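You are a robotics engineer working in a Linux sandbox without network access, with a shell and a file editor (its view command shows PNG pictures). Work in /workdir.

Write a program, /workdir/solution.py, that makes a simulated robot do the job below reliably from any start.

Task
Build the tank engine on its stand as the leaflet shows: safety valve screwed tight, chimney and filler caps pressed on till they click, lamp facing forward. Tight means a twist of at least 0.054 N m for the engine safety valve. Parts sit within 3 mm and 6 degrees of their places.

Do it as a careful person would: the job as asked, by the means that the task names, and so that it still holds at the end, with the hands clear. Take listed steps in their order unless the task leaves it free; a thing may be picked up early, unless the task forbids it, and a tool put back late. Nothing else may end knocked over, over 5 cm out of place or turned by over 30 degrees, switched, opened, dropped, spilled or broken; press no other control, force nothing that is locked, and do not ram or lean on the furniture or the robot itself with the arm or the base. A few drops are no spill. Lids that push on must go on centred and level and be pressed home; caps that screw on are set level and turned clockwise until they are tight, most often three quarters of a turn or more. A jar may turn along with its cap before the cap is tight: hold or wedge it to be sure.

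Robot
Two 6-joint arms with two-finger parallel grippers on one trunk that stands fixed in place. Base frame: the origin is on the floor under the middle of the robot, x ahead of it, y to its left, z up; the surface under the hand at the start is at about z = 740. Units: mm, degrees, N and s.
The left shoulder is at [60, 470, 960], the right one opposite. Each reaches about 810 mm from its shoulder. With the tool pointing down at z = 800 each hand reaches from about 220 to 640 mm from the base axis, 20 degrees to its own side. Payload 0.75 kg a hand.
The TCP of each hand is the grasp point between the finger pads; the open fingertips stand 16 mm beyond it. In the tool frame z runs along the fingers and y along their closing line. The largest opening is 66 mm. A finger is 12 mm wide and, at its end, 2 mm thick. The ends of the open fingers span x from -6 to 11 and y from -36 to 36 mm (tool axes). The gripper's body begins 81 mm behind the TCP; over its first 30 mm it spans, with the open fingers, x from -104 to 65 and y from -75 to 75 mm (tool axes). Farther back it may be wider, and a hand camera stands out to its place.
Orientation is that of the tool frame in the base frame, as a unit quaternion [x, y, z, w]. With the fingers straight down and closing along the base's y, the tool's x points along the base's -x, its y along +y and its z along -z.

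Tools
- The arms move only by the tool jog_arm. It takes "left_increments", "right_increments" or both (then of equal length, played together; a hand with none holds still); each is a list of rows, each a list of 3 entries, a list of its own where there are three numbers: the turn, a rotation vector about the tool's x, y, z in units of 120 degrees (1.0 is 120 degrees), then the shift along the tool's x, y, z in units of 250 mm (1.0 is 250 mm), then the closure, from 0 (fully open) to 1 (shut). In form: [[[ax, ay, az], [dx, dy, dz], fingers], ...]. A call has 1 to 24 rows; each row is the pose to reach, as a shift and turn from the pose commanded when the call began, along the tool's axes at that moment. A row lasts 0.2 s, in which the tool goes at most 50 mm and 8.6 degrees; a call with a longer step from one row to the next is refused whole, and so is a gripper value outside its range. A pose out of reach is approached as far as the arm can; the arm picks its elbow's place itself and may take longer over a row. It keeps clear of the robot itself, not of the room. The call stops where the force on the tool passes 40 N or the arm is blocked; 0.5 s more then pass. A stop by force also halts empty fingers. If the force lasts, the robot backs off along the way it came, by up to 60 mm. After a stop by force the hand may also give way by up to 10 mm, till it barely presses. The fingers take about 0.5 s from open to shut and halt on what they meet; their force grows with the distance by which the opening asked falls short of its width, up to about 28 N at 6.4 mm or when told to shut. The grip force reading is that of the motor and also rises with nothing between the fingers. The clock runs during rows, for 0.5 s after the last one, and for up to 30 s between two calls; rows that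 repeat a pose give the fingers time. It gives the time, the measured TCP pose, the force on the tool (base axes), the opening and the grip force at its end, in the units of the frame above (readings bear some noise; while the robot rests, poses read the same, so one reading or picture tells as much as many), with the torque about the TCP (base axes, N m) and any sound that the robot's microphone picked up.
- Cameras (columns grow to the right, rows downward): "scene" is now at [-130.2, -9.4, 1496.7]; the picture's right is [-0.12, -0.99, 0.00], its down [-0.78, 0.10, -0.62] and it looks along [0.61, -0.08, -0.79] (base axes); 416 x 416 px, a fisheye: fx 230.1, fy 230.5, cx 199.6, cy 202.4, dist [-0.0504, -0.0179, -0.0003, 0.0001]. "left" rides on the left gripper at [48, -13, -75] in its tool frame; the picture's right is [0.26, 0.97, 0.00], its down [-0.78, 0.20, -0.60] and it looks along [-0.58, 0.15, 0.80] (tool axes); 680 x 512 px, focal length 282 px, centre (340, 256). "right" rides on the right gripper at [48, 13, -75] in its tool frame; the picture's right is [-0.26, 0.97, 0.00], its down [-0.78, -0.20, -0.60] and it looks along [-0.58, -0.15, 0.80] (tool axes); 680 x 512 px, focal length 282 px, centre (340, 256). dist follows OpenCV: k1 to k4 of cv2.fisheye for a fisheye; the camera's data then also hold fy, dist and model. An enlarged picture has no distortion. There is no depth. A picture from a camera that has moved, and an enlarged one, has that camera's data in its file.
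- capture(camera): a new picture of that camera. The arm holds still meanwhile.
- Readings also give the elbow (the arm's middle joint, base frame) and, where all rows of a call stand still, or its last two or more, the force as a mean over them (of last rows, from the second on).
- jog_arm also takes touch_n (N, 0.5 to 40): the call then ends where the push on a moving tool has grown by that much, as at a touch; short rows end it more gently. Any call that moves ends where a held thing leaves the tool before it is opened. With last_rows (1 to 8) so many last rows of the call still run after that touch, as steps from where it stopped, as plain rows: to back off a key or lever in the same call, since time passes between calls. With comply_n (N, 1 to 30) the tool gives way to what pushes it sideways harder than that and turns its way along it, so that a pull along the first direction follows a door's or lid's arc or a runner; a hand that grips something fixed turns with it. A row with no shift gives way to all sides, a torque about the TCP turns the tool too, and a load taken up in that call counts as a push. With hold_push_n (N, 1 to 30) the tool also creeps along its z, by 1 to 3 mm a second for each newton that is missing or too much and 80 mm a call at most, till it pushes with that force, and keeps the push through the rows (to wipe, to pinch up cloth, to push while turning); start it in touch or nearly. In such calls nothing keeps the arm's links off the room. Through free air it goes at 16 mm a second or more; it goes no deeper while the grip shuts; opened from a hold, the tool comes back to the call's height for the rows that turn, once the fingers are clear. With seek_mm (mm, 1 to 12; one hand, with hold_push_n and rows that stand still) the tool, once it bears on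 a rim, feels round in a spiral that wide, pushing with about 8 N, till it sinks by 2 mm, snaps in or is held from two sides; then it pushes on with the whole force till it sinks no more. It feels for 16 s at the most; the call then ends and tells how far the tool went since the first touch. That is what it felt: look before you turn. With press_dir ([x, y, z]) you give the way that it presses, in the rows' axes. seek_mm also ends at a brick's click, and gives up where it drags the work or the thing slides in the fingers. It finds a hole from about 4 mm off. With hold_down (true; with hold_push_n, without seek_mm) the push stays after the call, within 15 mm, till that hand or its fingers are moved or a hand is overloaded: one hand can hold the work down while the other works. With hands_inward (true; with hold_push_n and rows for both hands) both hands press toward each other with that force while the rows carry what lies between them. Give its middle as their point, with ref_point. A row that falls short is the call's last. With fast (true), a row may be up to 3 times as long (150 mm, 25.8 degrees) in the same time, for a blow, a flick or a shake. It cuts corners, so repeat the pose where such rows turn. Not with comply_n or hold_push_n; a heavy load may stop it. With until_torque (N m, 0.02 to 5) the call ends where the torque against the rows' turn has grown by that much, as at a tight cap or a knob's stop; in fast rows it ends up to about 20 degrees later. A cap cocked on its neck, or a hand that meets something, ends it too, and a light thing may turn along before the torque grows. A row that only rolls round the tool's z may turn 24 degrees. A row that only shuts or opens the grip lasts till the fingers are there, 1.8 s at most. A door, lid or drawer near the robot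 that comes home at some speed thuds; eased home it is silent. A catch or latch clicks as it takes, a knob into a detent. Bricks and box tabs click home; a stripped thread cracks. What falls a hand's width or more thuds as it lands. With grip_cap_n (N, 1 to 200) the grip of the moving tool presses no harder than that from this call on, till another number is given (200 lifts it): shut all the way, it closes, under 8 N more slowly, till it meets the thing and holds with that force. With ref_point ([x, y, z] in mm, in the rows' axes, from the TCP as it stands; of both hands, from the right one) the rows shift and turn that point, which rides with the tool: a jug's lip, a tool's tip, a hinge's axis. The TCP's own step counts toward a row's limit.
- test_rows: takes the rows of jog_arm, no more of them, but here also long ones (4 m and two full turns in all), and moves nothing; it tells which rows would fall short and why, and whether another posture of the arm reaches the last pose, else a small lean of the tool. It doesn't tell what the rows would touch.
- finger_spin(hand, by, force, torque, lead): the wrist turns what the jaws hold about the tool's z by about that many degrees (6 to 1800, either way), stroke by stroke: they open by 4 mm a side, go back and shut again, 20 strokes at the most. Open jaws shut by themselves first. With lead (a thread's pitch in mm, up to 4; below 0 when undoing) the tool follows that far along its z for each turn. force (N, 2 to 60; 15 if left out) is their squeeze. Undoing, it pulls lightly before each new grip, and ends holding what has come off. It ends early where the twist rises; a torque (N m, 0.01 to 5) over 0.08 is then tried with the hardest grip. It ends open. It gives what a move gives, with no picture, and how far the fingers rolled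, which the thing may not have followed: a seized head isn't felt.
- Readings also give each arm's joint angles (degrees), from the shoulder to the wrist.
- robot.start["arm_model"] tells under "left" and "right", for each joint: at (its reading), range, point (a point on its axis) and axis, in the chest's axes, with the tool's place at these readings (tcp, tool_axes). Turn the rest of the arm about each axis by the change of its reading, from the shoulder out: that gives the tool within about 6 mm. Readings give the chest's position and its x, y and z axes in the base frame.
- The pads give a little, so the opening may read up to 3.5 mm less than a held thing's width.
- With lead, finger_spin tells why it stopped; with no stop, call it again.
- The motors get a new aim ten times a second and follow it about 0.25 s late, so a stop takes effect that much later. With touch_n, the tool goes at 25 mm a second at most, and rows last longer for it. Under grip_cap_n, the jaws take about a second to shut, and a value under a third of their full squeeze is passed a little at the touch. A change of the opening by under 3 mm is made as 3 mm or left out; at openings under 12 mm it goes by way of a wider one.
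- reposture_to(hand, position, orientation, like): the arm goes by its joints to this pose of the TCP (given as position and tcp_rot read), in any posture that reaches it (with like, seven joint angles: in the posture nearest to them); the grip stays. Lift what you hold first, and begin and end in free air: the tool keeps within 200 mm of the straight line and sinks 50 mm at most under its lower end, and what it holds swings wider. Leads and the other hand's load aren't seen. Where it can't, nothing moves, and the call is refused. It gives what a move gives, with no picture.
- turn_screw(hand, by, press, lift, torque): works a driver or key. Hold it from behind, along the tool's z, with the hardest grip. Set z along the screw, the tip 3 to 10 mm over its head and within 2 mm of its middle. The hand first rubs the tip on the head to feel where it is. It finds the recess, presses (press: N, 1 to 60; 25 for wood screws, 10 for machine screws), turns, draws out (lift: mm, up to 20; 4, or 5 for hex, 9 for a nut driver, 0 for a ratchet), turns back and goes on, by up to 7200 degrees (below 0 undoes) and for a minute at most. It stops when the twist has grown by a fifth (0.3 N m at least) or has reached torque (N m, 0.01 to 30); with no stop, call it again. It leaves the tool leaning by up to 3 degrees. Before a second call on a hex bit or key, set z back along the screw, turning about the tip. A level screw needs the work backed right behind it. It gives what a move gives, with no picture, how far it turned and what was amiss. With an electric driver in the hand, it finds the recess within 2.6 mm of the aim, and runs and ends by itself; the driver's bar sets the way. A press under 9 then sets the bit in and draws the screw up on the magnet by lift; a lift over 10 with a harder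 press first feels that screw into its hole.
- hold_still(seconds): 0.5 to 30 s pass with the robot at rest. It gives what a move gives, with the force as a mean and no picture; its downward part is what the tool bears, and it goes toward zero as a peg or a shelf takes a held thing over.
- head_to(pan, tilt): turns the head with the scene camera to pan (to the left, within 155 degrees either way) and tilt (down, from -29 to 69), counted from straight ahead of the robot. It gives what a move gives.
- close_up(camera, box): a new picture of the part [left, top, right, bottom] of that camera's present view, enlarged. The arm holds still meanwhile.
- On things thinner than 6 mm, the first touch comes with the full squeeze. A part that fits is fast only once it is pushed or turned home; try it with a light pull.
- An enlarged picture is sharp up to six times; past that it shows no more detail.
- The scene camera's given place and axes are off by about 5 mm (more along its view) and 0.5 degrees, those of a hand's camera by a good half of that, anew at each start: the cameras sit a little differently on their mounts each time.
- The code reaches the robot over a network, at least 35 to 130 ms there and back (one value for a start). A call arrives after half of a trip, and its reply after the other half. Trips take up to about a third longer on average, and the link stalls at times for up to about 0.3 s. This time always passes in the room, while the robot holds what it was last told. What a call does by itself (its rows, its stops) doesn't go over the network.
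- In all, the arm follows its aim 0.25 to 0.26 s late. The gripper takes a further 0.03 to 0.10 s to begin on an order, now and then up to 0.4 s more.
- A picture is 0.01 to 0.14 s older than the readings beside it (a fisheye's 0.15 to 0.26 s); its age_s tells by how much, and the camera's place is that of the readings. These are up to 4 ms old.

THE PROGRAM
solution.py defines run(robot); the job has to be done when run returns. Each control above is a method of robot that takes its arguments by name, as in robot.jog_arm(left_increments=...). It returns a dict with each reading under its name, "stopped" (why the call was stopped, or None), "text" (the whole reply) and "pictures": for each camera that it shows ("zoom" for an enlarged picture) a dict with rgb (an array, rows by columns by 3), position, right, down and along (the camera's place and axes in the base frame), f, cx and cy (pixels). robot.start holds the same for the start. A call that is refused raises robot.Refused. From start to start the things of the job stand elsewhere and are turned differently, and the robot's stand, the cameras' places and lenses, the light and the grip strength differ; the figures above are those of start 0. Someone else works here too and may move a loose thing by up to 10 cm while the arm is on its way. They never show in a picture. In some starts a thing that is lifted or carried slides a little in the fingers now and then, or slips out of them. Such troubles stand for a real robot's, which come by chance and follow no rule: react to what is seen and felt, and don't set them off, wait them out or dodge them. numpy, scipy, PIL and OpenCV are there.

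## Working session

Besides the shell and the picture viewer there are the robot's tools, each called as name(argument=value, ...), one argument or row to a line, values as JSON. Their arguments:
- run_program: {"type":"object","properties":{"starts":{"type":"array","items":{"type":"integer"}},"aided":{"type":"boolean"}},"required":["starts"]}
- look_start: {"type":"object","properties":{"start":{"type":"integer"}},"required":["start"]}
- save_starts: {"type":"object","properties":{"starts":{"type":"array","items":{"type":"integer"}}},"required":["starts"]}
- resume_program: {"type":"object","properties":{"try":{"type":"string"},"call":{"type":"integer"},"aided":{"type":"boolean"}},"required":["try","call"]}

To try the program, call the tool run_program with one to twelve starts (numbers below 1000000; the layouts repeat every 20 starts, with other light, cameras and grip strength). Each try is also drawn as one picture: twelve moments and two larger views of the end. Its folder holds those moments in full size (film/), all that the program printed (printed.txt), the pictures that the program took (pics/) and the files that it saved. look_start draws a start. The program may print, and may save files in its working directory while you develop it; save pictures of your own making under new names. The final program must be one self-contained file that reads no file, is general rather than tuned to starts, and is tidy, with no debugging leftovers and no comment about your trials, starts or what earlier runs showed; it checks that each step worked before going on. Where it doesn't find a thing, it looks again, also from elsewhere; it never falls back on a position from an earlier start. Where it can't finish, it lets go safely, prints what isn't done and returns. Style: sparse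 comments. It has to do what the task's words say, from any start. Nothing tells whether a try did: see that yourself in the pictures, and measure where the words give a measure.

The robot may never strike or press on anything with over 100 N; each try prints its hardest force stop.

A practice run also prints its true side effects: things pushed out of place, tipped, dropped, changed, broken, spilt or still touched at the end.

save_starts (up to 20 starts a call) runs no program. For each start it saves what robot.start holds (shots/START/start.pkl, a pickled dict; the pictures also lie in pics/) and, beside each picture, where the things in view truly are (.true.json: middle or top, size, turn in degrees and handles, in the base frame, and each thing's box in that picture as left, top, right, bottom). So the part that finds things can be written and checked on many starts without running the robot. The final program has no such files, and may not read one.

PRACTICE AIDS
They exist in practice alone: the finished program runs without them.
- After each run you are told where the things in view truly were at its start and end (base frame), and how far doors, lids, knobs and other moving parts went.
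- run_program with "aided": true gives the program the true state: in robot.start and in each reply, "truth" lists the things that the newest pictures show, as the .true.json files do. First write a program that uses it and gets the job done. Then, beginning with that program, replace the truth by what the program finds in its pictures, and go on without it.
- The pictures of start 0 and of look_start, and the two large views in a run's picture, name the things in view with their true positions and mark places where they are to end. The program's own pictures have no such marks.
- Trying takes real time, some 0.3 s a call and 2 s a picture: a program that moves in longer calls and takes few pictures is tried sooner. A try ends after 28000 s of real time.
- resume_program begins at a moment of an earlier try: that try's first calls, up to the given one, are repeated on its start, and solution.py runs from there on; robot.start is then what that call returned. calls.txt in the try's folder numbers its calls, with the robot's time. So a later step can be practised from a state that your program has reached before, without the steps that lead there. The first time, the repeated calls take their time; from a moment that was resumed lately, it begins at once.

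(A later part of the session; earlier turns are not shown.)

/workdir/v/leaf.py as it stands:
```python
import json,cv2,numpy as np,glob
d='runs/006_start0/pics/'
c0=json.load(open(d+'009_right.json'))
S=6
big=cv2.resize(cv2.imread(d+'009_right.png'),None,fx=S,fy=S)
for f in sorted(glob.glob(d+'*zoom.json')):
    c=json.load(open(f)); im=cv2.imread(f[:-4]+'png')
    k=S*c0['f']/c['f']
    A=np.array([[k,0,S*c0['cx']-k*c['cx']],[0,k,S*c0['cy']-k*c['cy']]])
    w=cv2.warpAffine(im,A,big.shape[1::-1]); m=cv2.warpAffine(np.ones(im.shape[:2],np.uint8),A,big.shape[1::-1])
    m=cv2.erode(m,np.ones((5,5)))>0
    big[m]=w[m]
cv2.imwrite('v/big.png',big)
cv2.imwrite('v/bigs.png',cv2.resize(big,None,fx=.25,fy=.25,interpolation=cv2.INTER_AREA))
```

run_program(
  starts=[0],
)

```text
start 0: the program ran to its end; ended at 13 s after 21 calls; force stops 0; side effects: none; picture: runs/006_start0/film.png
truly, at the start (base frame, mm): wheelset middle [385.0, 136.0, 771.0], turned -90.0 degrees; wheelset middle [321.0, -2.0, 765.0], turned -65.0 degrees; engine chassis middle [400.0, -178.0, 770.0], turned -94.0 degrees; side tank middle [449.0, 44.0, 767.0], turned 57.0 degrees; side tank middle [485.0, 161.0, 767.0], turned 134.0 degrees; smokebox middle [623.0, -64.0, 784.0], turned 78.0 degrees; engine boiler middle [635.0, 210.0, 779.0], turned 43.0 degrees; gas tank middle [602.0, -607.0, 753.0], turned 178.0 degrees; engine cab middle [585.0, -380.0, 791.0], turned -94.0 degrees; coal bunker middle [429.0, -582.0, 749.0], turned 82.0 degrees; cab roof middle [331.0, -453.0, 761.0], turned 179.0 degrees; steam dome middle [532.0, -557.0, 762.0], turned -95.0 degrees; sand dome middle [368.0, -346.0, 760.0], turned -92.0 degrees; head lamp middle [613.0,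 -113.0, 761.0], turned 154.0 degrees; footplate toolbox middle [398.0, -414.0, 758.0], turned -180.0 degrees; engine safety valve middle [665.0, 92.0, 748.0], turned -167.0 degrees
truly, at the end (base frame, mm): wheelset middle [385.0, 136.0, 771.0], turned -90.0 degrees; wheelset middle [321.0, -2.0, 765.0], turned -65.0 degrees; engine chassis middle [400.0, -178.0, 770.0], turned -94.0 degrees; side tank middle [449.0, 44.0, 767.0], turned 57.0 degrees; side tank middle [485.0, 161.0, 767.0], turned 134.0 degrees; smokebox middle [623.0, -64.0, 784.0], turned 78.0 degrees; engine boiler middle [635.0, 210.0, 779.0], turned 43.0 degrees; engine cab middle [585.0, -380.0, 791.0], turned -94.0 degrees; coal bunker middle [429.0, -582.0, 749.0], turned 82.0 degrees; cab roof middle [331.0, -453.0, 761.0], turned 179.0 degrees; head lamp middle [613.0, -113.0, 761.0], turned 154.0 degrees; engine safety valve middle [665.0, 92.0, 748.0], turned -167.0 degrees; leaflet middle [838.0, -181.0, 873.0], turned -82.0 degrees; erecting stand middle [530.0, -180.0, 766.0], turned -90.0 degrees; tank engine board middle [485.0, -180.0, 750.0], turned -90.0 degrees
4.6 [628.1, -159.8, 1071.6] [32.3, 49.7, 0.0, 15.3, -12.2, 82.0, 19.2]
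5.7 [632.7, -156.7, 1056.1] [32.4, 51.6, 0.0, 14.7, -12.2, 81.4, 19.1]
6.8 [632.1, -157.2, 1059.6] [32.4, 50.9, 0.0, 15.3, -12.3, 81.3, 19.2]
8.0 [632.1, -157.2, 1060.4] [32.4, 50.9, 0.0, 15.2, -12.3, 81.3, 19.2]
9.1 [632.1, -157.2, 1060.9] [32.4, 50.9, 0.0, 15.1, -12.3, 81.3, 19.2]
10.2 [631.9, -157.1, 1061.3] [32.4, 50.9, 0.0, 15.1, -12.3, 81.3, 19.2]
9.924956321716309
```

```bash
cd /workdir; sed -i 's/005_start0/006_start0/; s/003_right/009_right/' v/leaf.py; python3 v/leaf.py
```

```text
Traceback (most recent call last):
  File "/workdir/v/leaf.py", line 3, in <module>
    c0=json.load(open(d+'009_right.json'))
                 ~~~~^^^^^^^^^^^^^^^^^^^^
FileNotFoundError: [Errno 2] No such file or directory: 'runs/006_start0/pics/009_right.json'
```

View /workdir/v/bigs.png

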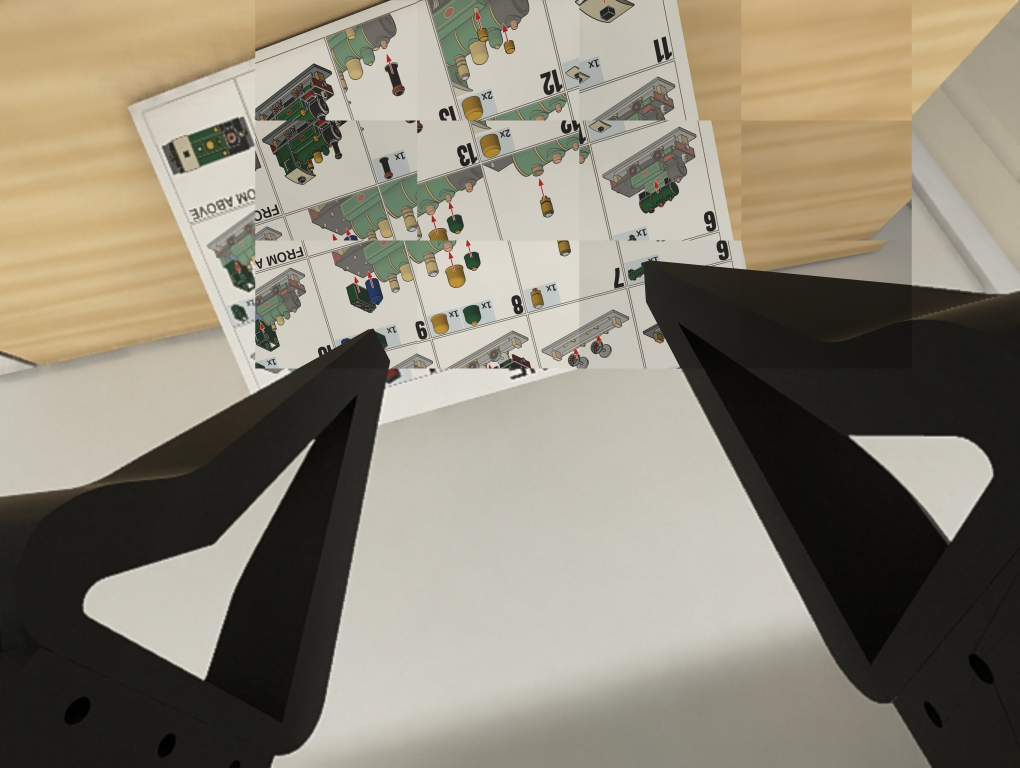

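```bash
cd /workdir; sed -i "s|d+'009_right.json'|sorted(glob.glob(d+'*right.json'))[-1]|; s|d+'009_right.png'|sorted(glob.glob(d+'*right.png'))[-1]|" v/leaf.py; python3 v/leaf.py && echo ok; ls runs/006_start0/pics | tr '\n' ' '
```

```text
ok
000_left.json 000_left.png 000_right.json 000_right.png 000_scene.json 000_scene.png 011_right.json 011_right.png 012_zoom.json 012_zoom.png 013_zoom.json 013_zoom.png 014_zoom.json 014_zoom.png 015_zoom.json 015_zoom.png 016_zoom.json 016_zoom.png 017_zoom.json 017_zoom.png 018_zoom.json 018_zoom.png 019_zoom.json 019_zoom.png 020_zoom.json 020_zoom.png 021_zoom.json 021_zoom.png 022_zoom.json 022_zoom.png 023_zoom.json 023_zoom.png 
```

View /workdir/v/bigs.png

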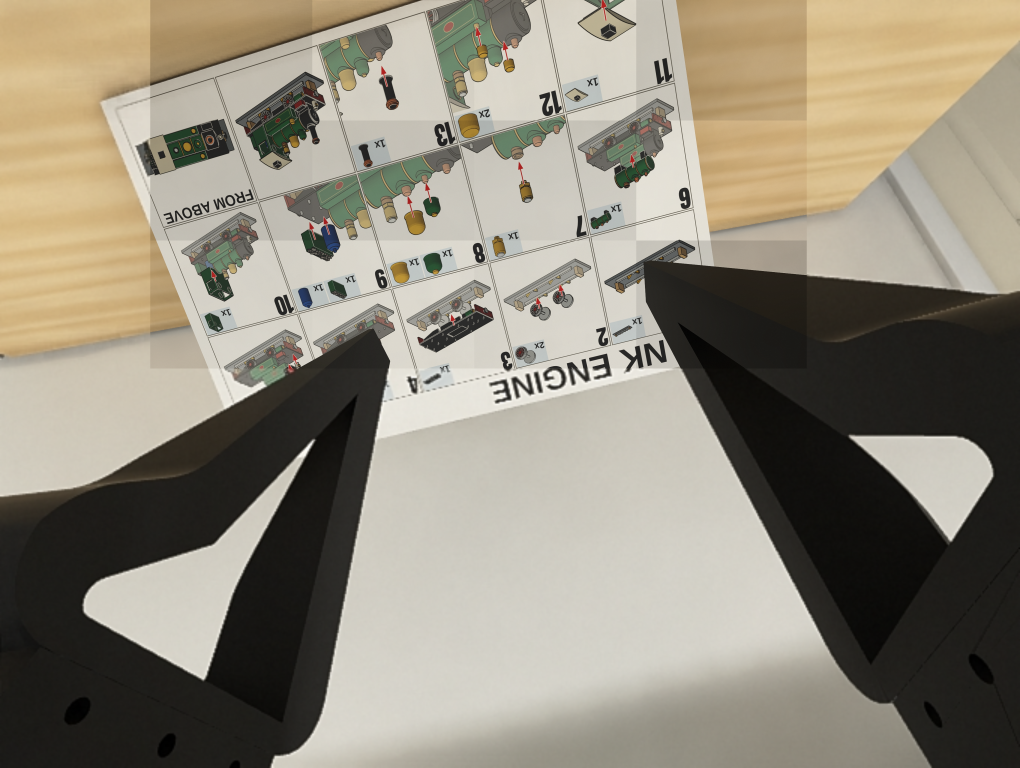

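```bash
cd /workdir; python3 -c "
import cv2,numpy as np
b=cv2.imread('v/big.png')
src=np.float32([[691,208],[579,115],[166,228],[208,333]])
# grid corners: (col,row)
src=np.float32([[691,208],[674,84],[166,228],[208,333]])*4
dst=np.float32([[0,1],[0,2],[5,2],[5,1]])*[560,620]+[20,20]
H=cv2.getPerspectiveTransform(src,dst.astype(np.float32))
w=cv2.warpPerspective(b,H,(2840,1900),flags=cv2.INTER_CUBIC)
cv2.imwrite('v/leaf.png',w)
cv2.imwrite('v/l1.png',w[620:1900,0:1700]); cv2.imwrite('v/l2.png',w[620:1900,1140:])
"
sed -i 's/006_start0/004_start0/' v/leaf.py; python3 v/leaf.py; python3 -c "
import cv2,numpy as np
b=cv2.imread('v/big.png')
src=np.float32([[799,189],[810,38],[270,244],[337,317]])*4
dst=np.float32([[0,1],[0,2],[5,2],[5,1]])*[560,620]+[20,20]
H=cv2.getPerspectiveTransform(src,dst.astype(np.float32))
w=cv2.warpPerspective(b,H,(2840,1900),flags=cv2.INTER_CUBIC)
cv2.imwrite('v/l3.png',w[0:660,1140:])
"
```

```text
(no output)
```

View /workdir/v/l1.png

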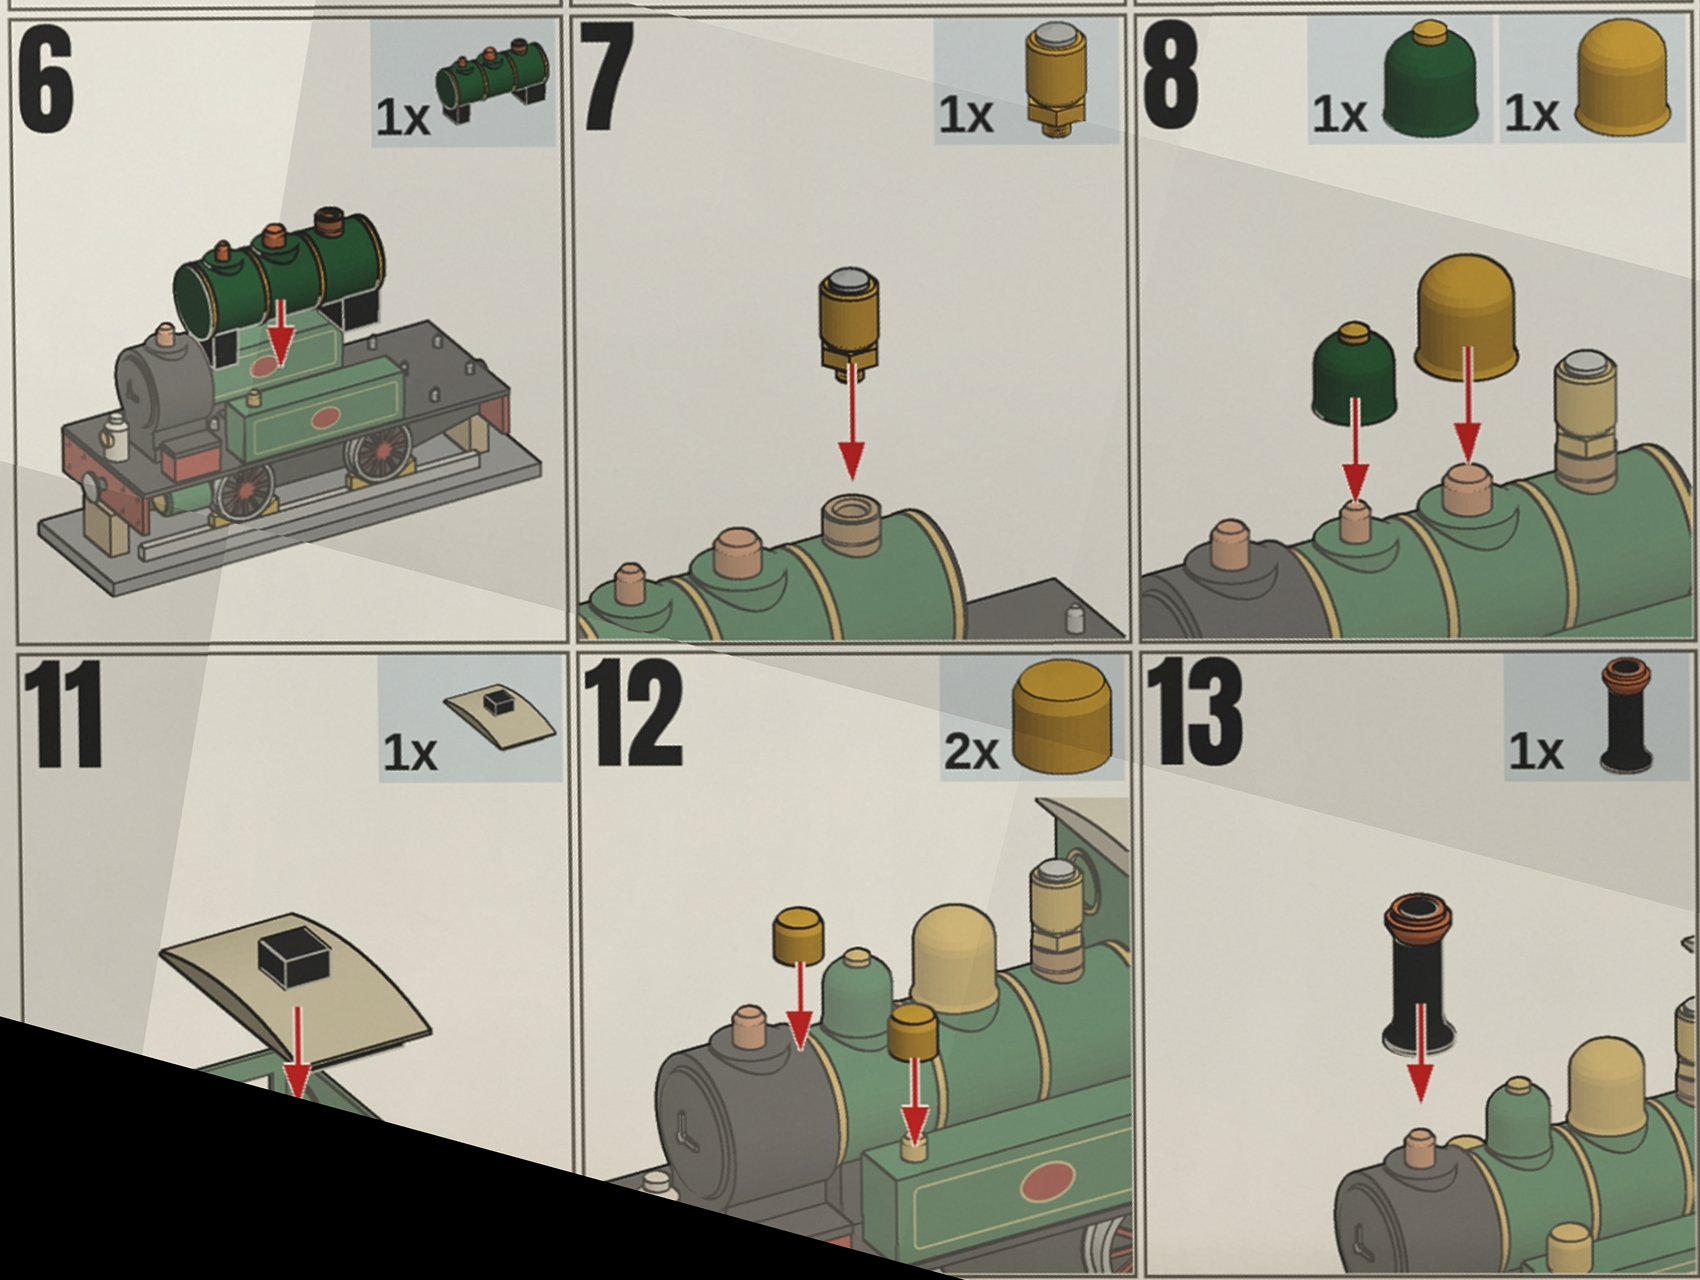

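View /workdir/v/l2.png

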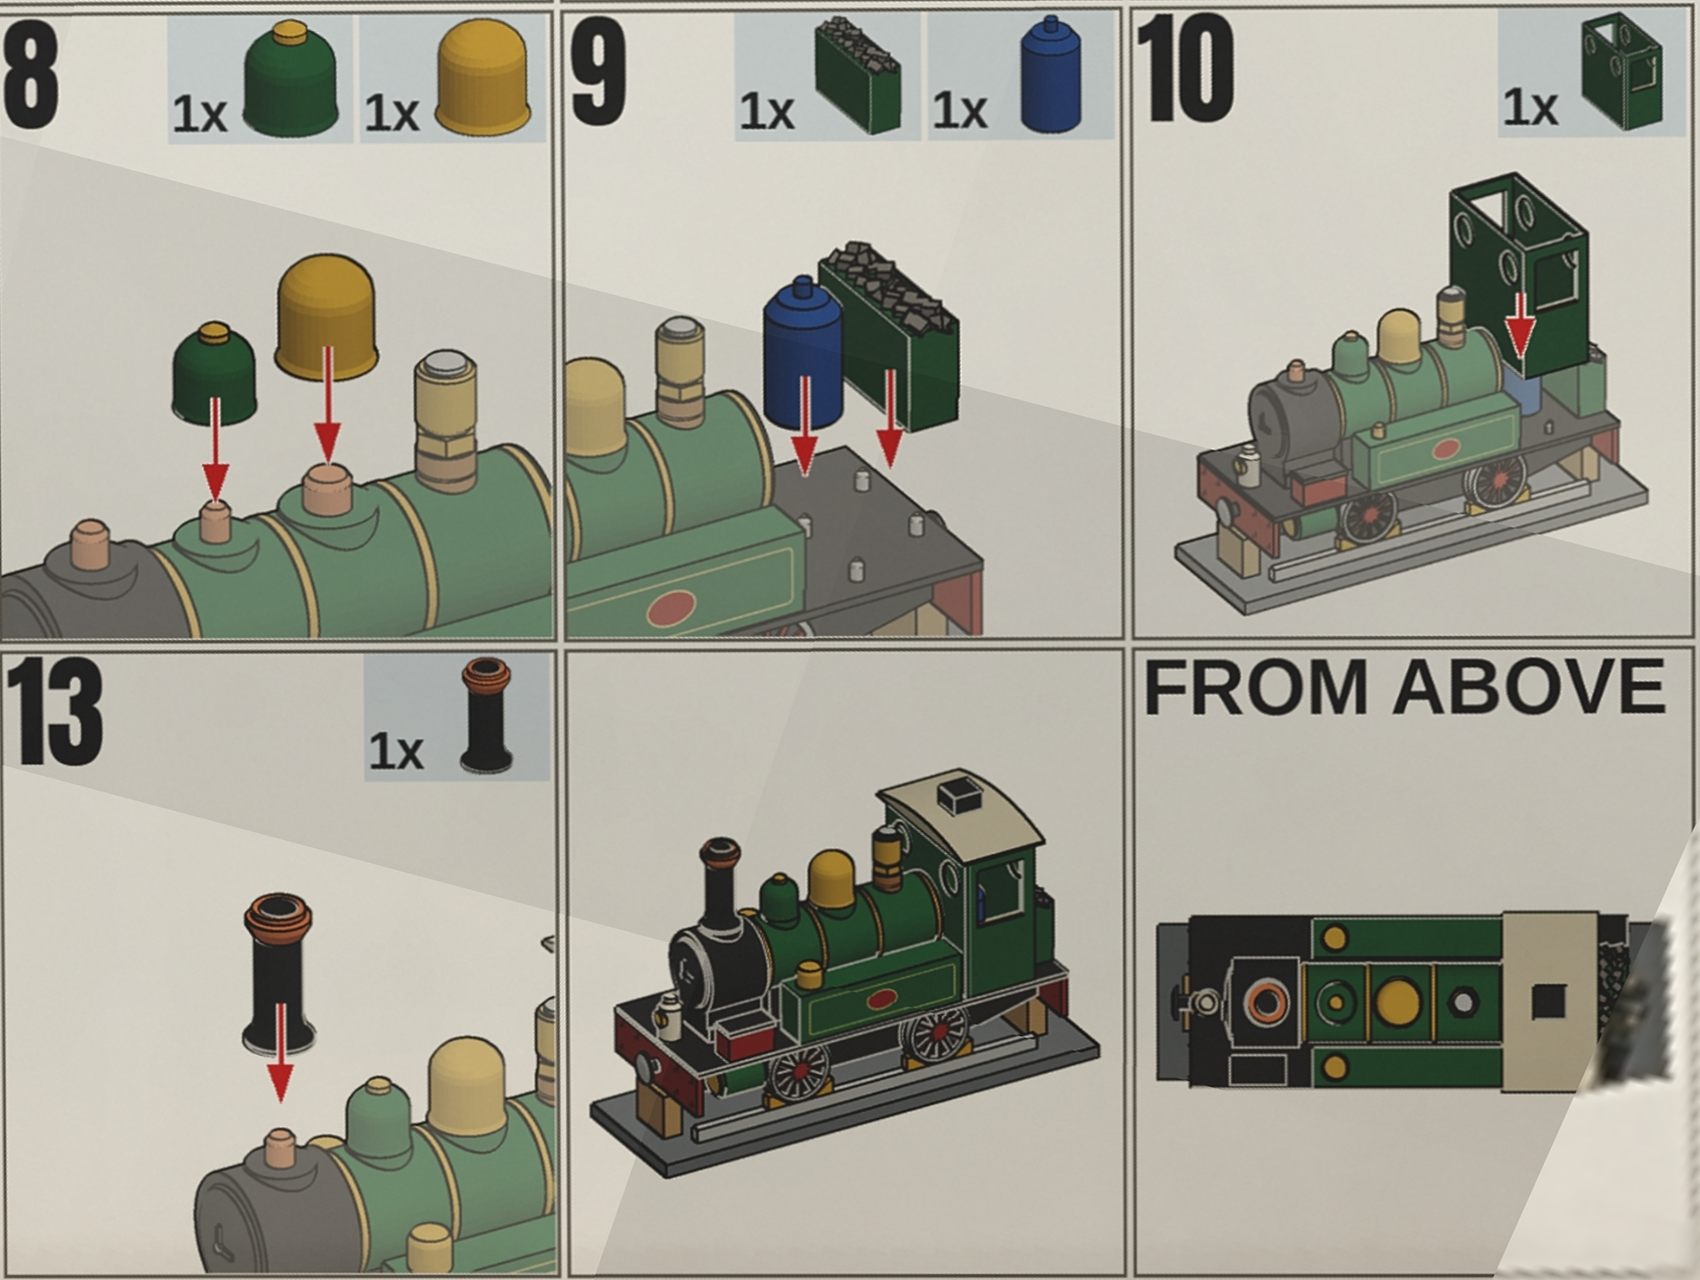

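View /workdir/v/l3.png

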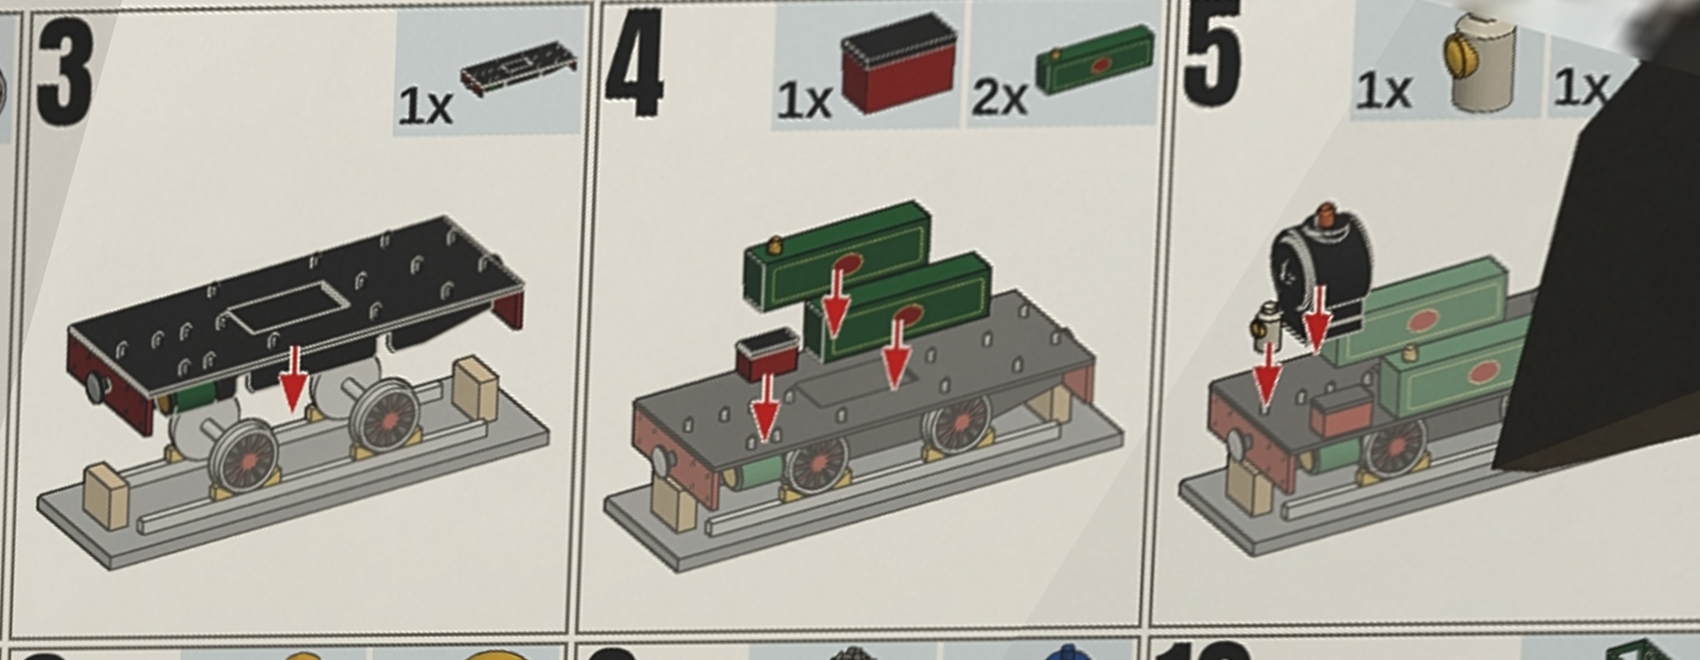

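```bash
cd /workdir
for f in runs/005_start0/pics/0*zoom.json; do python3 -c "
import json,sys; c=json.load(open('$f')); print('$f'[-13:],c['position'],c['along'],c['age_s'])"; done; cat runs/005_start0/calls.txt | tr '\n' ';'
```

```text
004_zoom.json [545.6, -173.2, 1087.8] [0.9109, -0.0022, -0.4126] 0.019
005_zoom.json [546.9, -172.5, 1083.8] [0.9099, -0.002, -0.415] 0.026
007_zoom.json [547.0, -172.4, 1086.0] [0.9125, -0.0003, -0.409] 0.042
008_zoom.json [547.0, -172.4, 1086.1] [0.9129, 0.0, -0.4083] 0.049
009_zoom.json [547.0, -172.4, 1086.2] [0.9129, 0.0001, -0.4083] 0.032
010_zoom.json [547.0, -172.4, 1086.3] [0.913, 0.0002, -0.408] 0.048
011_zoom.json [547.0, -172.4, 1086.3] [0.913, 0.0002, -0.4079] 0.041
012_zoom.json [547.0, -172.4, 1086.4] [0.9132, 0.0003, -0.4077] 0.024
013_zoom.json [546.6, -172.3, 1084.4] [0.9106, -0.0008, -0.4133] 0.047
014_zoom.json [546.6, -172.3, 1084.3] [0.9104, -0.0009, -0.4136] 0.04
015_zoom.json [546.6, -172.3, 1084.3] [0.9104, -0.0009, -0.4136] 0.047
016_zoom.json [546.6, -172.3, 1084.3] [0.9104, -0.0009, -0.4136] 0.03
1 2.3 s jog_arm;2 4.6 s jog_arm;3 4.8 s capture;4 4.9 s close_up;5 5.0 s close_up;6 5.2 s close_up;7 5.3 s close_up;8 5.5 s close_up;9 5.6 s close_up;10 5.8 s close_up;11 5.9 s close_up;12 6.2 s close_up;13 6.4 s close_up;14 6.5 s close_up;15 6.7 s close_up;
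```

```bash
cd /workdir; mkdir -p dev; cat > dev/exp.py <<'EOF'
import numpy as np, os, sys, time, pickle
from scipy.spatial.transform import Rotation as Rot
D=np.diag([-1.,1,-1])
def RZ(a): return Rot.from_euler('z',a,degrees=True).as_matrix()
def RY(a): return Rot.from_euler('y',a,degrees=True).as_matrix()
def RX(a): return Rot.from_euler('x',a,degrees=True).as_matrix()
class X:
    def __init__(s,robot):
        s.robot=robot; s.r=robot.start; s.cmd={h:s.pose(h) for h in ('left','right')}; s.g={'left':0.,'right':0.}; s.log=[]
        s.truth=robot.start.get('truth')
    def pose(s,h): return np.array(s.r[h+'_position']), Rot.from_quat(s.r[h+'_tcp_rot']).as_matrix()
    def goto(s,h,p,R,g=None,v=35,w=7,hold=0,**kw):
        if g is not None: s.g[h]=g
        p0,R0=s.cmd[h]
        dv=R0.T@(np.array(p)-p0); rv=Rot.from_matrix(R0.T@R).as_rotvec(degrees=True)
        n=int(max(np.linalg.norm(dv)/v,np.linalg.norm(rv)/w))+1
        if n+hold>24:
            s.goto(h,(p0+np.array(p))/2,R0@Rot.from_rotvec(rv/2,degrees=True).as_matrix(),v=v,w=w); return s.goto(h,p,R,v=v,w=w,hold=hold,**kw)
        rows=[[list(rv*min(k,n)/n/120),list(dv*min(k,n)/n/250),s.g[h]] for k in range(1,n+1+hold)]
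        s.r=s.robot.jog_arm(**{h+'_increments':rows},**kw); s.cmd[h]=(np.array(p,float),R)
        if s.r['stopped']: print('STOP',s.r['stopped'])
        return s.r
    def hold(s,t): s.r=s.robot.hold_still(seconds=t)
    def snap(s,h,tag='',box=None):
        r=s.robot.capture(camera=h) if box is None else s.robot.close_up(camera=h,box=box)
        pic=r['pictures'][h if box is None else 'zoom']
        s.log.append(dict(tag=tag,h=h,pic=pic,r={k:v for k,v in s.r.items() if k not in('pictures','truth')},cmd=s.cmd.get(h),truth=r.get('truth'),box=box))
        return pic
    def save(s): pickle.dump(s.log,open('log.pkl','wb'))
    def err(s,h):
        p,R=s.pose(h); c,C=s.cmd[h]
        return np.round(p-c,1), np.round(Rot.from_matrix(R@C.T).as_rotvec(degrees=True),1)
EOF
cat > solution.py <<'EOF'
import sys; sys.path.insert(0,'/workdir/dev')
from exp import *
def run(robot):
    x=X(robot); h='right'
    x.goto('left',[350,400,1000],D)
    x.snap('scene')
    def st(tag):
        x.snap(h,tag); print(tag,x.r['time_s'],*x.err(h),x.r[h+'_joint angles'],x.r[h+'_force'])
    x.goto(h,[440,-200,900],D); st('a0')
    for i in range(3): x.hold(0.5); st('a%d'%(i+1))
    p=np.array([440,-200,900.])
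    for ax in range(3):
        for d in (2,2,2,-2,-2,-2,-2,-2,-2,6):
            p[ax]+=d; x.goto(h,p,D,hold=2); st('s%d_%d'%(ax,d))
    rng=np.random.default_rng(0)
    for i in range(24):
        yaw=rng.uniform(-100,140); til=rng.uniform(-20,30); rol=rng.uniform(-20,20)
        R=RZ(yaw)@RY(-til)@RX(rol)@D
        tgt=np.array([rng.uniform(420,530),rng.uniform(-260,-130),760]); a=R@np.array([-.3,-.08,.95])
        c=tgt-a*rng.uniform(230,300); p=c-R@np.array([48,13,-75]); p[2]=max(p[2],900)
        x.goto(h,p,R,hold=3); st('r%d'%i)
    x.save()
    seen={}
    for l in x.log:
        for o in l['truth'] or []: seen[o['name']]=o
    for k in seen:
        if 'stand' in k or 'board' in k or 'leaf' in k or 'cap' in k or 'chim' in k: print(seen[k])
    print(set(seen))
EOF
```

```text
(no output)
```

run_program(
  starts=[0],
  aided=true,
)

```text
start 0: the program ran to its end; ended at 145 s after 121 calls; force stops 0; side effects: none; picture: runs/007_start0/film.png
truly, at the start (base frame, mm): wheelset middle [385.0, 136.0, 771.0], turned -90.0 degrees; wheelset middle [321.0, -2.0, 765.0], turned -65.0 degrees; engine chassis middle [400.0, -178.0, 770.0], turned -94.0 degrees; side tank middle [449.0, 44.0, 767.0], turned 57.0 degrees; side tank middle [485.0, 161.0, 767.0], turned 134.0 degrees; smokebox middle [623.0, -64.0, 784.0], turned 78.0 degrees; engine boiler middle [635.0, 210.0, 779.0], turned 43.0 degrees; gas tank middle [602.0, -607.0, 753.0], turned 178.0 degrees; engine cab middle [585.0, -380.0, 791.0], turned -94.0 degrees; coal bunker middle [429.0, -582.0, 749.0], turned 82.0 degrees; cab roof middle [331.0, -453.0, 761.0], turned 179.0 degrees; steam dome middle [532.0, -557.0, 762.0], turned -95.0 degrees; sand dome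 middle [368.0, -346.0, 760.0], turned -92.0 degrees; head lamp middle [613.0, -113.0, 761.0], turned 154.0 degrees; footplate toolbox middle [398.0, -414.0, 758.0], turned -180.0 degrees; engine safety valve middle [665.0, 92.0, 748.0], turned -167.0 degrees
truly, at the end (base frame, mm): wheelset middle [385.0, 136.0, 771.0], turned -90.0 degrees; wheelset middle [321.0, -2.0, 765.0], turned -65.0 degrees; engine chassis middle [400.0, -178.0, 770.0], turned -94.0 degrees; side tank middle [449.0, 44.0, 767.0], turned 57.0 degrees; side tank middle [485.0, 161.0, 767.0], turned 134.0 degrees; smokebox middle [623.0, -64.0, 784.0], turned 78.0 degrees; engine boiler middle [635.0, 210.0, 779.0], turned 43.0 degrees; engine cab middle [585.0, -380.0, 791.0], turned -94.0 degrees; coal bunker middle [429.0, -582.0, 749.0], turned 82.0 degrees; cab roof middle [331.0, -453.0, 761.0], turned 179.0 degrees; sand dome middle [368.0, -346.0, 760.0], turned -92.0 degrees; head lamp middle [613.0, -113.0, 761.0], turned 154.0 degrees; footplate toolbox middle [398.0, -414.0, 758.0], turned -180.0 degrees; engine safety valve middle [665.0, 92.0, 748.0], turned -167.0 degrees; tank engine board middle [485.0, -180.0, 750.0], turned -90.0 degrees; erecting stand middle [530.0, -180.0, 766.0], turned -90.0 degrees
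6, 43.4, 0.0, 56.0, -20.5, 97.2, 25.5] [-9.0, -10.5, -1.4]
r10 81.1 [-127.6   40.3  -42.3] [-24.7  -6.1  45.5] [63.4, 42.2, 0.0, 66.6, -33.0, 99.2, 23.3] [5.5, 11.5, -2.5]
r11 84.3 [-155.3  -79.1  -66.1] [-24.4  -7.5  45.5] [85.9, 29.0, 0.0, 105.2, -44.3, 78.6, 111.9] [0.2, 5.2, -0.9]
r12 87.5 [-63.1 -63.9 -12.9] [-24.4  -7.5  45.2] [64.0, -11.9, 0.0, 139.8, -42.8, 41.1, 36.5] [2.3, 7.7, -0.5]
r13 92.7 [-107.2   91.5   -8.3] [-23.8  -7.8  45.1] [54.2, 42.4, 0.0, 52.4, -26.1, 101.4, -119.1] [-7.8, -11.5, -2.6]
r14 97.9 [-41.6  41.    8.1] [-24.4  -6.4  45.9] [43.8, 5.9, 0.0, 108.4, -18.1, 53.0, 2.5] [7.2, 6.1, -0.4]
r15 102.7 [-50.6 101.2  23.2] [-23.5  -7.4  45.3] [31.6, 32.3, 0.0, 67.7, 9.6, 82.5, -133.3] [-10.4, -4.9, -2.7]
r16 110.0 [-124.4  -21.4  -34.7] [-24.3  -7.5  45.5] [73.4, 20.9, 0.0, 116.6, -62.4, 57.2, 123.7] [-0.3, -6.5, 1.1]
r17 115.6 [-0.2 68.  44.2] [-23.5  -7.4  45.5] [26.7, 13.1, 0.0, 91.0, 4.7, 71.0, -112.4] [-7.8, -4.4, -2.4]
r18 122.8 [-131.9  -42.   -42.2] [-24.   -7.6  45.7] [73.0, 27.9, 0.0, 101.2, -39.0, 73.9, 133.7] [-1.0, -7.5, 0.9]
r19 130.0 [-90.1  23.2  -8.7] [-23.6  -7.8  45.2] [50.6, 33.3, 0.0, 77.0, -13.9, 89.7, -72.1] [-7.0, -7.8, 1.0]
r20 134.4 [-40.8  39.1   7.2] [-24.1  -6.2  45.9] [39.2, 14.1, 0.0, 99.1, -6.8, 63.1, 11.7] [4.8, 4.4, -1.3]
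r21 139.8 [-67.8   1.1  -9.1] [-24.5  -6.6  45.2] [57.6, 4.1, 0.0, 117.1, -35.0, 54.6, -86.9] [4.6, 7.8, -0.4]
r22 142.0 [-77.5  23.8  -1.5] [-24.2  -7.8  45.9] [51.1, 10.4, 0.0, 103.1, -18.3, 63.3, -83.1] [-5.3, -6.1, -0.9]
r23 144.5 [-121.3   43.2  -24.3] [-23.8  -7.3  45.2] [58.2, 32.9, 0.0, 78.9, -25.9, 78.7, -110.2] [-5.3, -9.8, -0.2]
{'name': 'filler cap', 'centre': [653.0, -319.0, 746.0], 'size': [15.0, 15.0, 13.0], 'yaw': -90.0, 'tilt': 0, 'foot_top_z': [740.0, 753.0]}
{'name': 'tank engine board', 'centre': [485.0, -180.0, 750.0], 'size': [760.0, 310.0, 20.0], 'yaw': -90.0, 'tilt': 0, 'foot_top_z': [740.0, 760.0]}
{'name': 'erecting stand', 'centre': [530.0, -180.0, 766.0], 'size': [280.0, 84.0, 34.0], 'yaw': -90.0, 'tilt': 0, 'foot_top_z': [749.0, 783.0]}
{'name': 'engine chimney', 'centre': [654.0, -212.0, 755.0], 'size': [22.0, 22.0, 48.0], 'yaw': -6.0, 'tilt': 102, 'foot_top_z': [739.0, 771.0]}
{'sand dome', 'wheelset', 'engine boiler', 'coal bunker', 'head lamp', 'engine safety valve', 'tank engine board', 'engine chassis', 'side tank', 'cab roof', 'footplate toolbox', 'erecting stand', 'steam dome', 'smokebox', 'filler cap', 'gas tank', 'engine chimney', 'engine cab'}
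```

```bash
cd /workdir; head -40 runs/007_start0/printed.txt
```

```text
a0 4.6 [-2.7 -3.   3.2] [-0.3  0.1 -0.1] [35.3, 25.2, 0.0, 84.9, -0.1, 70.1, 35.4] [-8.2, -5.4, -0.1]
a1 5.9 [-2.2 -2.1  2.9] [-0.2  0.  -0.2] [35.4, 25.3, 0.0, 84.9, -0.2, 70.0, 35.6] [-5.8, -5.2, -0.3]
a2 7.3 [-2.  -1.8  3. ] [-0.2 -0.1 -0.2] [35.4, 25.3, 0.0, 84.8, -0.2, 70.0, 35.6] [-4.2, -4.1, -0.1]
a3 8.6 [-1.8 -1.6  3. ] [-0.2 -0.1 -0.2] [35.4, 25.3, 0.0, 84.8, -0.2, 70.0, 35.6] [-3.6, -3.5, 0.7]
s0_2 10.0 [-3.  -1.2  3.3] [-0.1 -0.2 -0.1] [35.4, 25.4, 0.0, 84.6, -0.2, 70.0, 35.6] [-7.6, -5.0, -0.9]
s0_2 11.4 [-2.2 -0.1  2.5] [-0.1 -0.3 -0.2] [35.3, 25.9, 0.0, 83.9, -0.2, 70.0, 35.6] [-8.3, -4.8, -1.4]
s0_2 12.8 [-2.3  0.   2.5] [ 0.  -0.3 -0.2] [35.2, 26.2, 0.0, 83.4, -0.2, 70.2, 35.5] [-8.4, -3.9, -1.3]
s0_-2 14.2 [-0.2  0.   2.6] [ 0.  -0.3 -0.2] [35.2, 26.2, 0.0, 83.4, -0.2, 70.2, 35.5] [-0.4, -0.1, 0.7]
s0_-2 15.6 [ 1.4 -0.5  1.6] [-0.1 -0.3 -0.2] [35.2, 26.2, 0.0, 83.6, -0.2, 70.1, 35.5] [4.5, 3.1, 2.2]
s0_-2 17.0 [ 1.8 -0.3  0.3] [-0.2 -0.1 -0.2] [35.3, 26.2, 0.0, 83.8, -0.2, 70.1, 35.5] [5.4, 2.8, 2.0]
s0_-2 18.4 [ 2.4 -0.4 -0.8] [-0.3  0.1 -0.2] [35.4, 26.2, 0.0, 84.1, -0.2, 70.0, 35.7] [4.8, 2.5, 1.1]
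s0_-2 19.7 [ 2.4 -0.8 -3.5] [-0.5  0.3 -0.2] [35.5, 26.2, 0.0, 84.7, -0.2, 69.7, 35.8] [5.9, 4.7, 1.3]
s0_-2 21.1 [ 2.1 -1.2 -5.8] [-0.7  0.6 -0.2] [35.6, 26.1, 0.0, 85.2, -0.3, 69.5, 35.9] [7.5, 4.4, 1.0]
s0_6 22.5 [-1.2 -0.3 -3.2] [-0.5  0.2 -0.2] [35.5, 26.2, 0.0, 84.6, -0.3, 69.6, 35.8] [-5.7, -4.3, -2.6]
s1_2 23.9 [-0.4 -2.  -1.7] [-0.5  0.  -0.2] [35.5, 26.2, 0.0, 84.3, -0.3, 69.8, 35.8] [-5.9, -4.0, -1.4]
s1_2 25.3 [ 0.6 -3.2 -0.3] [-0.2 -0.1 -0.2] [35.6, 26.2, 0.0, 84.0, -0.3, 69.9, 35.8] [-6.7, -4.9, -1.0]
s1_2 26.7 [ 0.3 -2.6  1.7] [-0.1 -0.3 -0.2] [35.8, 26.2, 0.0, 83.6, -0.3, 70.2, 36.0] [-6.7, -4.4, -1.3]
s1_-2 28.1 [ 0.4 -0.4  1.7] [-0.1 -0.3 -0.2] [35.8, 26.2, 0.0, 83.5, -0.3, 70.2, 36.0] [-1.0, -1.3, -0.2]
s1_-2 29.5 [0.3 1.4 1.5] [-0.2 -0.3 -0.2] [35.8, 26.2, 0.0, 83.6, -0.3, 70.2, 36.0] [2.6, 1.6, 2.0]
s1_-2 30.9 [ 0.3  1.1 -0.2] [-0.3 -0.1 -0.2] [35.6, 26.2, 0.0, 83.9, -0.3, 70.0, 35.8] [2.1, 1.9, 0.6]
s1_-2 32.3 [ 0.1  0.9 -1.8] [-0.5  0.2 -0.2] [35.4, 26.2, 0.0, 84.3, -0.3, 70.0, 35.6] [4.0, 2.9, 1.5]
s1_-2 33.8 [ 0.4  1.4 -2.6] [-0.5  0.2 -0.2] [35.2, 26.2, 0.0, 84.4, -0.3, 69.9, 35.5] [6.0, 4.8, 0.4]
s1_-2 35.2 [ 0.4  2.  -3.4] [-0.5  0.2 -0.1] [35.1, 26.2, 0.0, 84.7, -0.3, 69.7, 35.3] [5.1, 3.6, 1.4]
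s1_6 36.5 [-0.1 -3.1 -3.6] [-0.5  0.2 -0.1] [35.2, 26.2, 0.0, 84.7, -0.3, 69.7, 35.4] [-3.0, -3.3, -1.6]
s2_2 38.0 [-0.2 -3.2 -4.7] [-0.6  0.3 -0.1] [35.2, 26.2, 0.0, 84.5, -0.3, 70.0, 35.4] [-4.2, -4.0, -1.6]
s2_2 39.3 [-0.4 -3.2 -6. ] [-0.7  0.3 -0.1] [35.2, 26.2, 0.0, 84.4, -0.3, 70.3, 35.4] [-4.9, -3.0, -2.5]
s2_2 40.7 [-0.2 -2.6 -6.4] [-0.7  0.5 -0.1] [35.3, 26.2, 0.0, 84.1, -0.3, 70.6, 35.5] [-4.9, -3.9, -2.1]
s2_-2 42.1 [-0.1 -2.4 -4. ] [-0.7  0.3 -0.1] [35.3, 26.1, 0.0, 84.0, -0.3, 70.6, 35.5] [-0.7, -0.5, -1.1]
s2_-2 43.5 [ 0.3 -1.8 -2. ] [-0.6  0.3 -0.2] [35.3, 26.1, 0.0, 84.0, -0.3, 70.5, 35.5] [1.6, 1.5, 0.3]
s2_-2 44.9 [ 1.2 -1.3 -0.1] [-0.3  0.  -0.1] [35.3, 26.1, 0.0, 84.0, -0.3, 70.1, 35.5] [3.2, 1.3, 0.7]
s2_-2 46.3 [ 1.6 -0.6  2.1] [-0.2 -0.2 -0.1] [35.3, 26.1, 0.0, 84.0, -0.3, 69.9, 35.5] [2.1, -0.1, 1.5]
s2_-2 47.7 [2.4 0.1 3.3] [-0.1 -0.3 -0.1] [35.3, 26.1, 0.0, 84.2, -0.3, 69.4, 35.5] [4.4, 2.6, 2.0]
s2_-2 49.1 [2.6 0.3 4.8] [ 0.  -0.5 -0.1] [35.3, 26.1, 0.0, 84.2, -0.3, 69.2, 35.5] [2.8, 1.0, 3.5]
s2_6 50.5 [ 1.2 -0.8 -1.5] [-0.3 -0.1 -0.1] [35.3, 26.2, 0.0, 84.2, -0.3, 69.7, 35.6] [-2.6, -1.9, -1.6]
r0 53.7 [ 0.2 -2.2 -6.9] [-1.   0.2 -0.3] [57.6, 25.9, 0.0, 77.4, -18.2, 86.0, 6.6] [-2.4, -4.9, -4.0]
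r1 56.1 [ 1.5 -0.7  5. ] [ 0.1 -0.4  0. ] [30.6, 22.7, 0.0, 90.4, 7.4, 51.3, -19.2] [2.5, 1.8, 1.8]
r2 59.5 [  0.1  -3.1 -16.8] [-1.2  0.9 -0.3] [45.9, 63.3, 0.0, 13.8, -12.9, 121.2, -63.1] [4.4, 3.4, -2.3]
r3 60.9 [ 17.3 -24.5   8.7] [ 10.4  35.  111.7] [46.1, 61.3, 0.0, 13.7, -12.6, 121.6, -49.1] [-2.7, -3.4, 0.5]
r4 62.0 [-9.740e+01  1.133e+02  1.000e-01] [-23.7  -7.8  45.2] [46.1, 61.9, 0.0, 13.0, -12.6, 122.0, -49.0] [-0.8, -1.0, 0.2]
r5 64.8 [-86.1  17.6 -19.2] [-24.8  -6.   45.8] [59.1, 16.8, 0.0, 106.1, -37.6, 60.3, -35.7] [6.0, 8.0, -2.2]
```

```bash
cd /workdir; python3 -c "
import pickle,cv2,numpy as np
L=pickle.load(open('runs/007_start0/log.pkl','rb'))
T={l['tag']:l for l in L}
print(T['r3']['r']['text'][:600]); print(T['r4']['r']['text'][:400])
ims=[T[t]['pic']['rgb'] for t in ('a3','r0','r1','r2')]
cv2.imwrite('v/a.png',np.vstack([np.hstack(ims[:2]),np.hstack(ims[2:])])[:,:,::-1])
"
```

```text
time_s: 60.9
left_position: [348.1, 401.2, 999.0]
left_tcp_rot: [-0.002, 1.0, -0.007, -0.002]
left_force: [1.9, -0.2, -0.2]
left_ft_torque: [0.01, 0.02, -0.01]
left_width: 66.0
left_grip_force: 0.1
left_joint angles: [12.9, -10.5, 0.0, 113.4, 0.8, 77.2, 12.8]
left_elbow: [64.1, 468.9, 1266.0]
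right_position: [449.8, -118.7, 941.6]
right_tcp_rot: [0.696, -0.696, 0.097, 0.146]
right_force: [-2.7, -3.4, 0.5]
right_ft_torque: [0.13, -0.12, 0.06]
right_width: 66.0
right_grip_force: 0.0
right_joint angles: [46.1, 61.3, 0.0, 13.7, -12.6, 121.6, -49.1]
right_elbow: [261.9, -260.1, 1052.0]
right hand o
time_s: 62.0
left_position: [348.1, 401.2, 999.1]
left_tcp_rot: [-0.002, 1.0, -0.007, -0.002]
left_force: [2.7, -0.6, 0.3]
left_ft_torque: [0.01, -0.05, -0.01]
left_width: 66.0
left_grip_force: 0.1
left_joint angles: [12.9, -10.5, 0.0, 113.4, 0.8, 77.2, 12.8]
left_elbow: [64.1, 468.9, 1266.0]
right_position: [449.6, -118.4, 939.3]
right_tcp_rot: [-0.696, 0.696, -0.096, -0.148]
right_force: [-0.8, 
```

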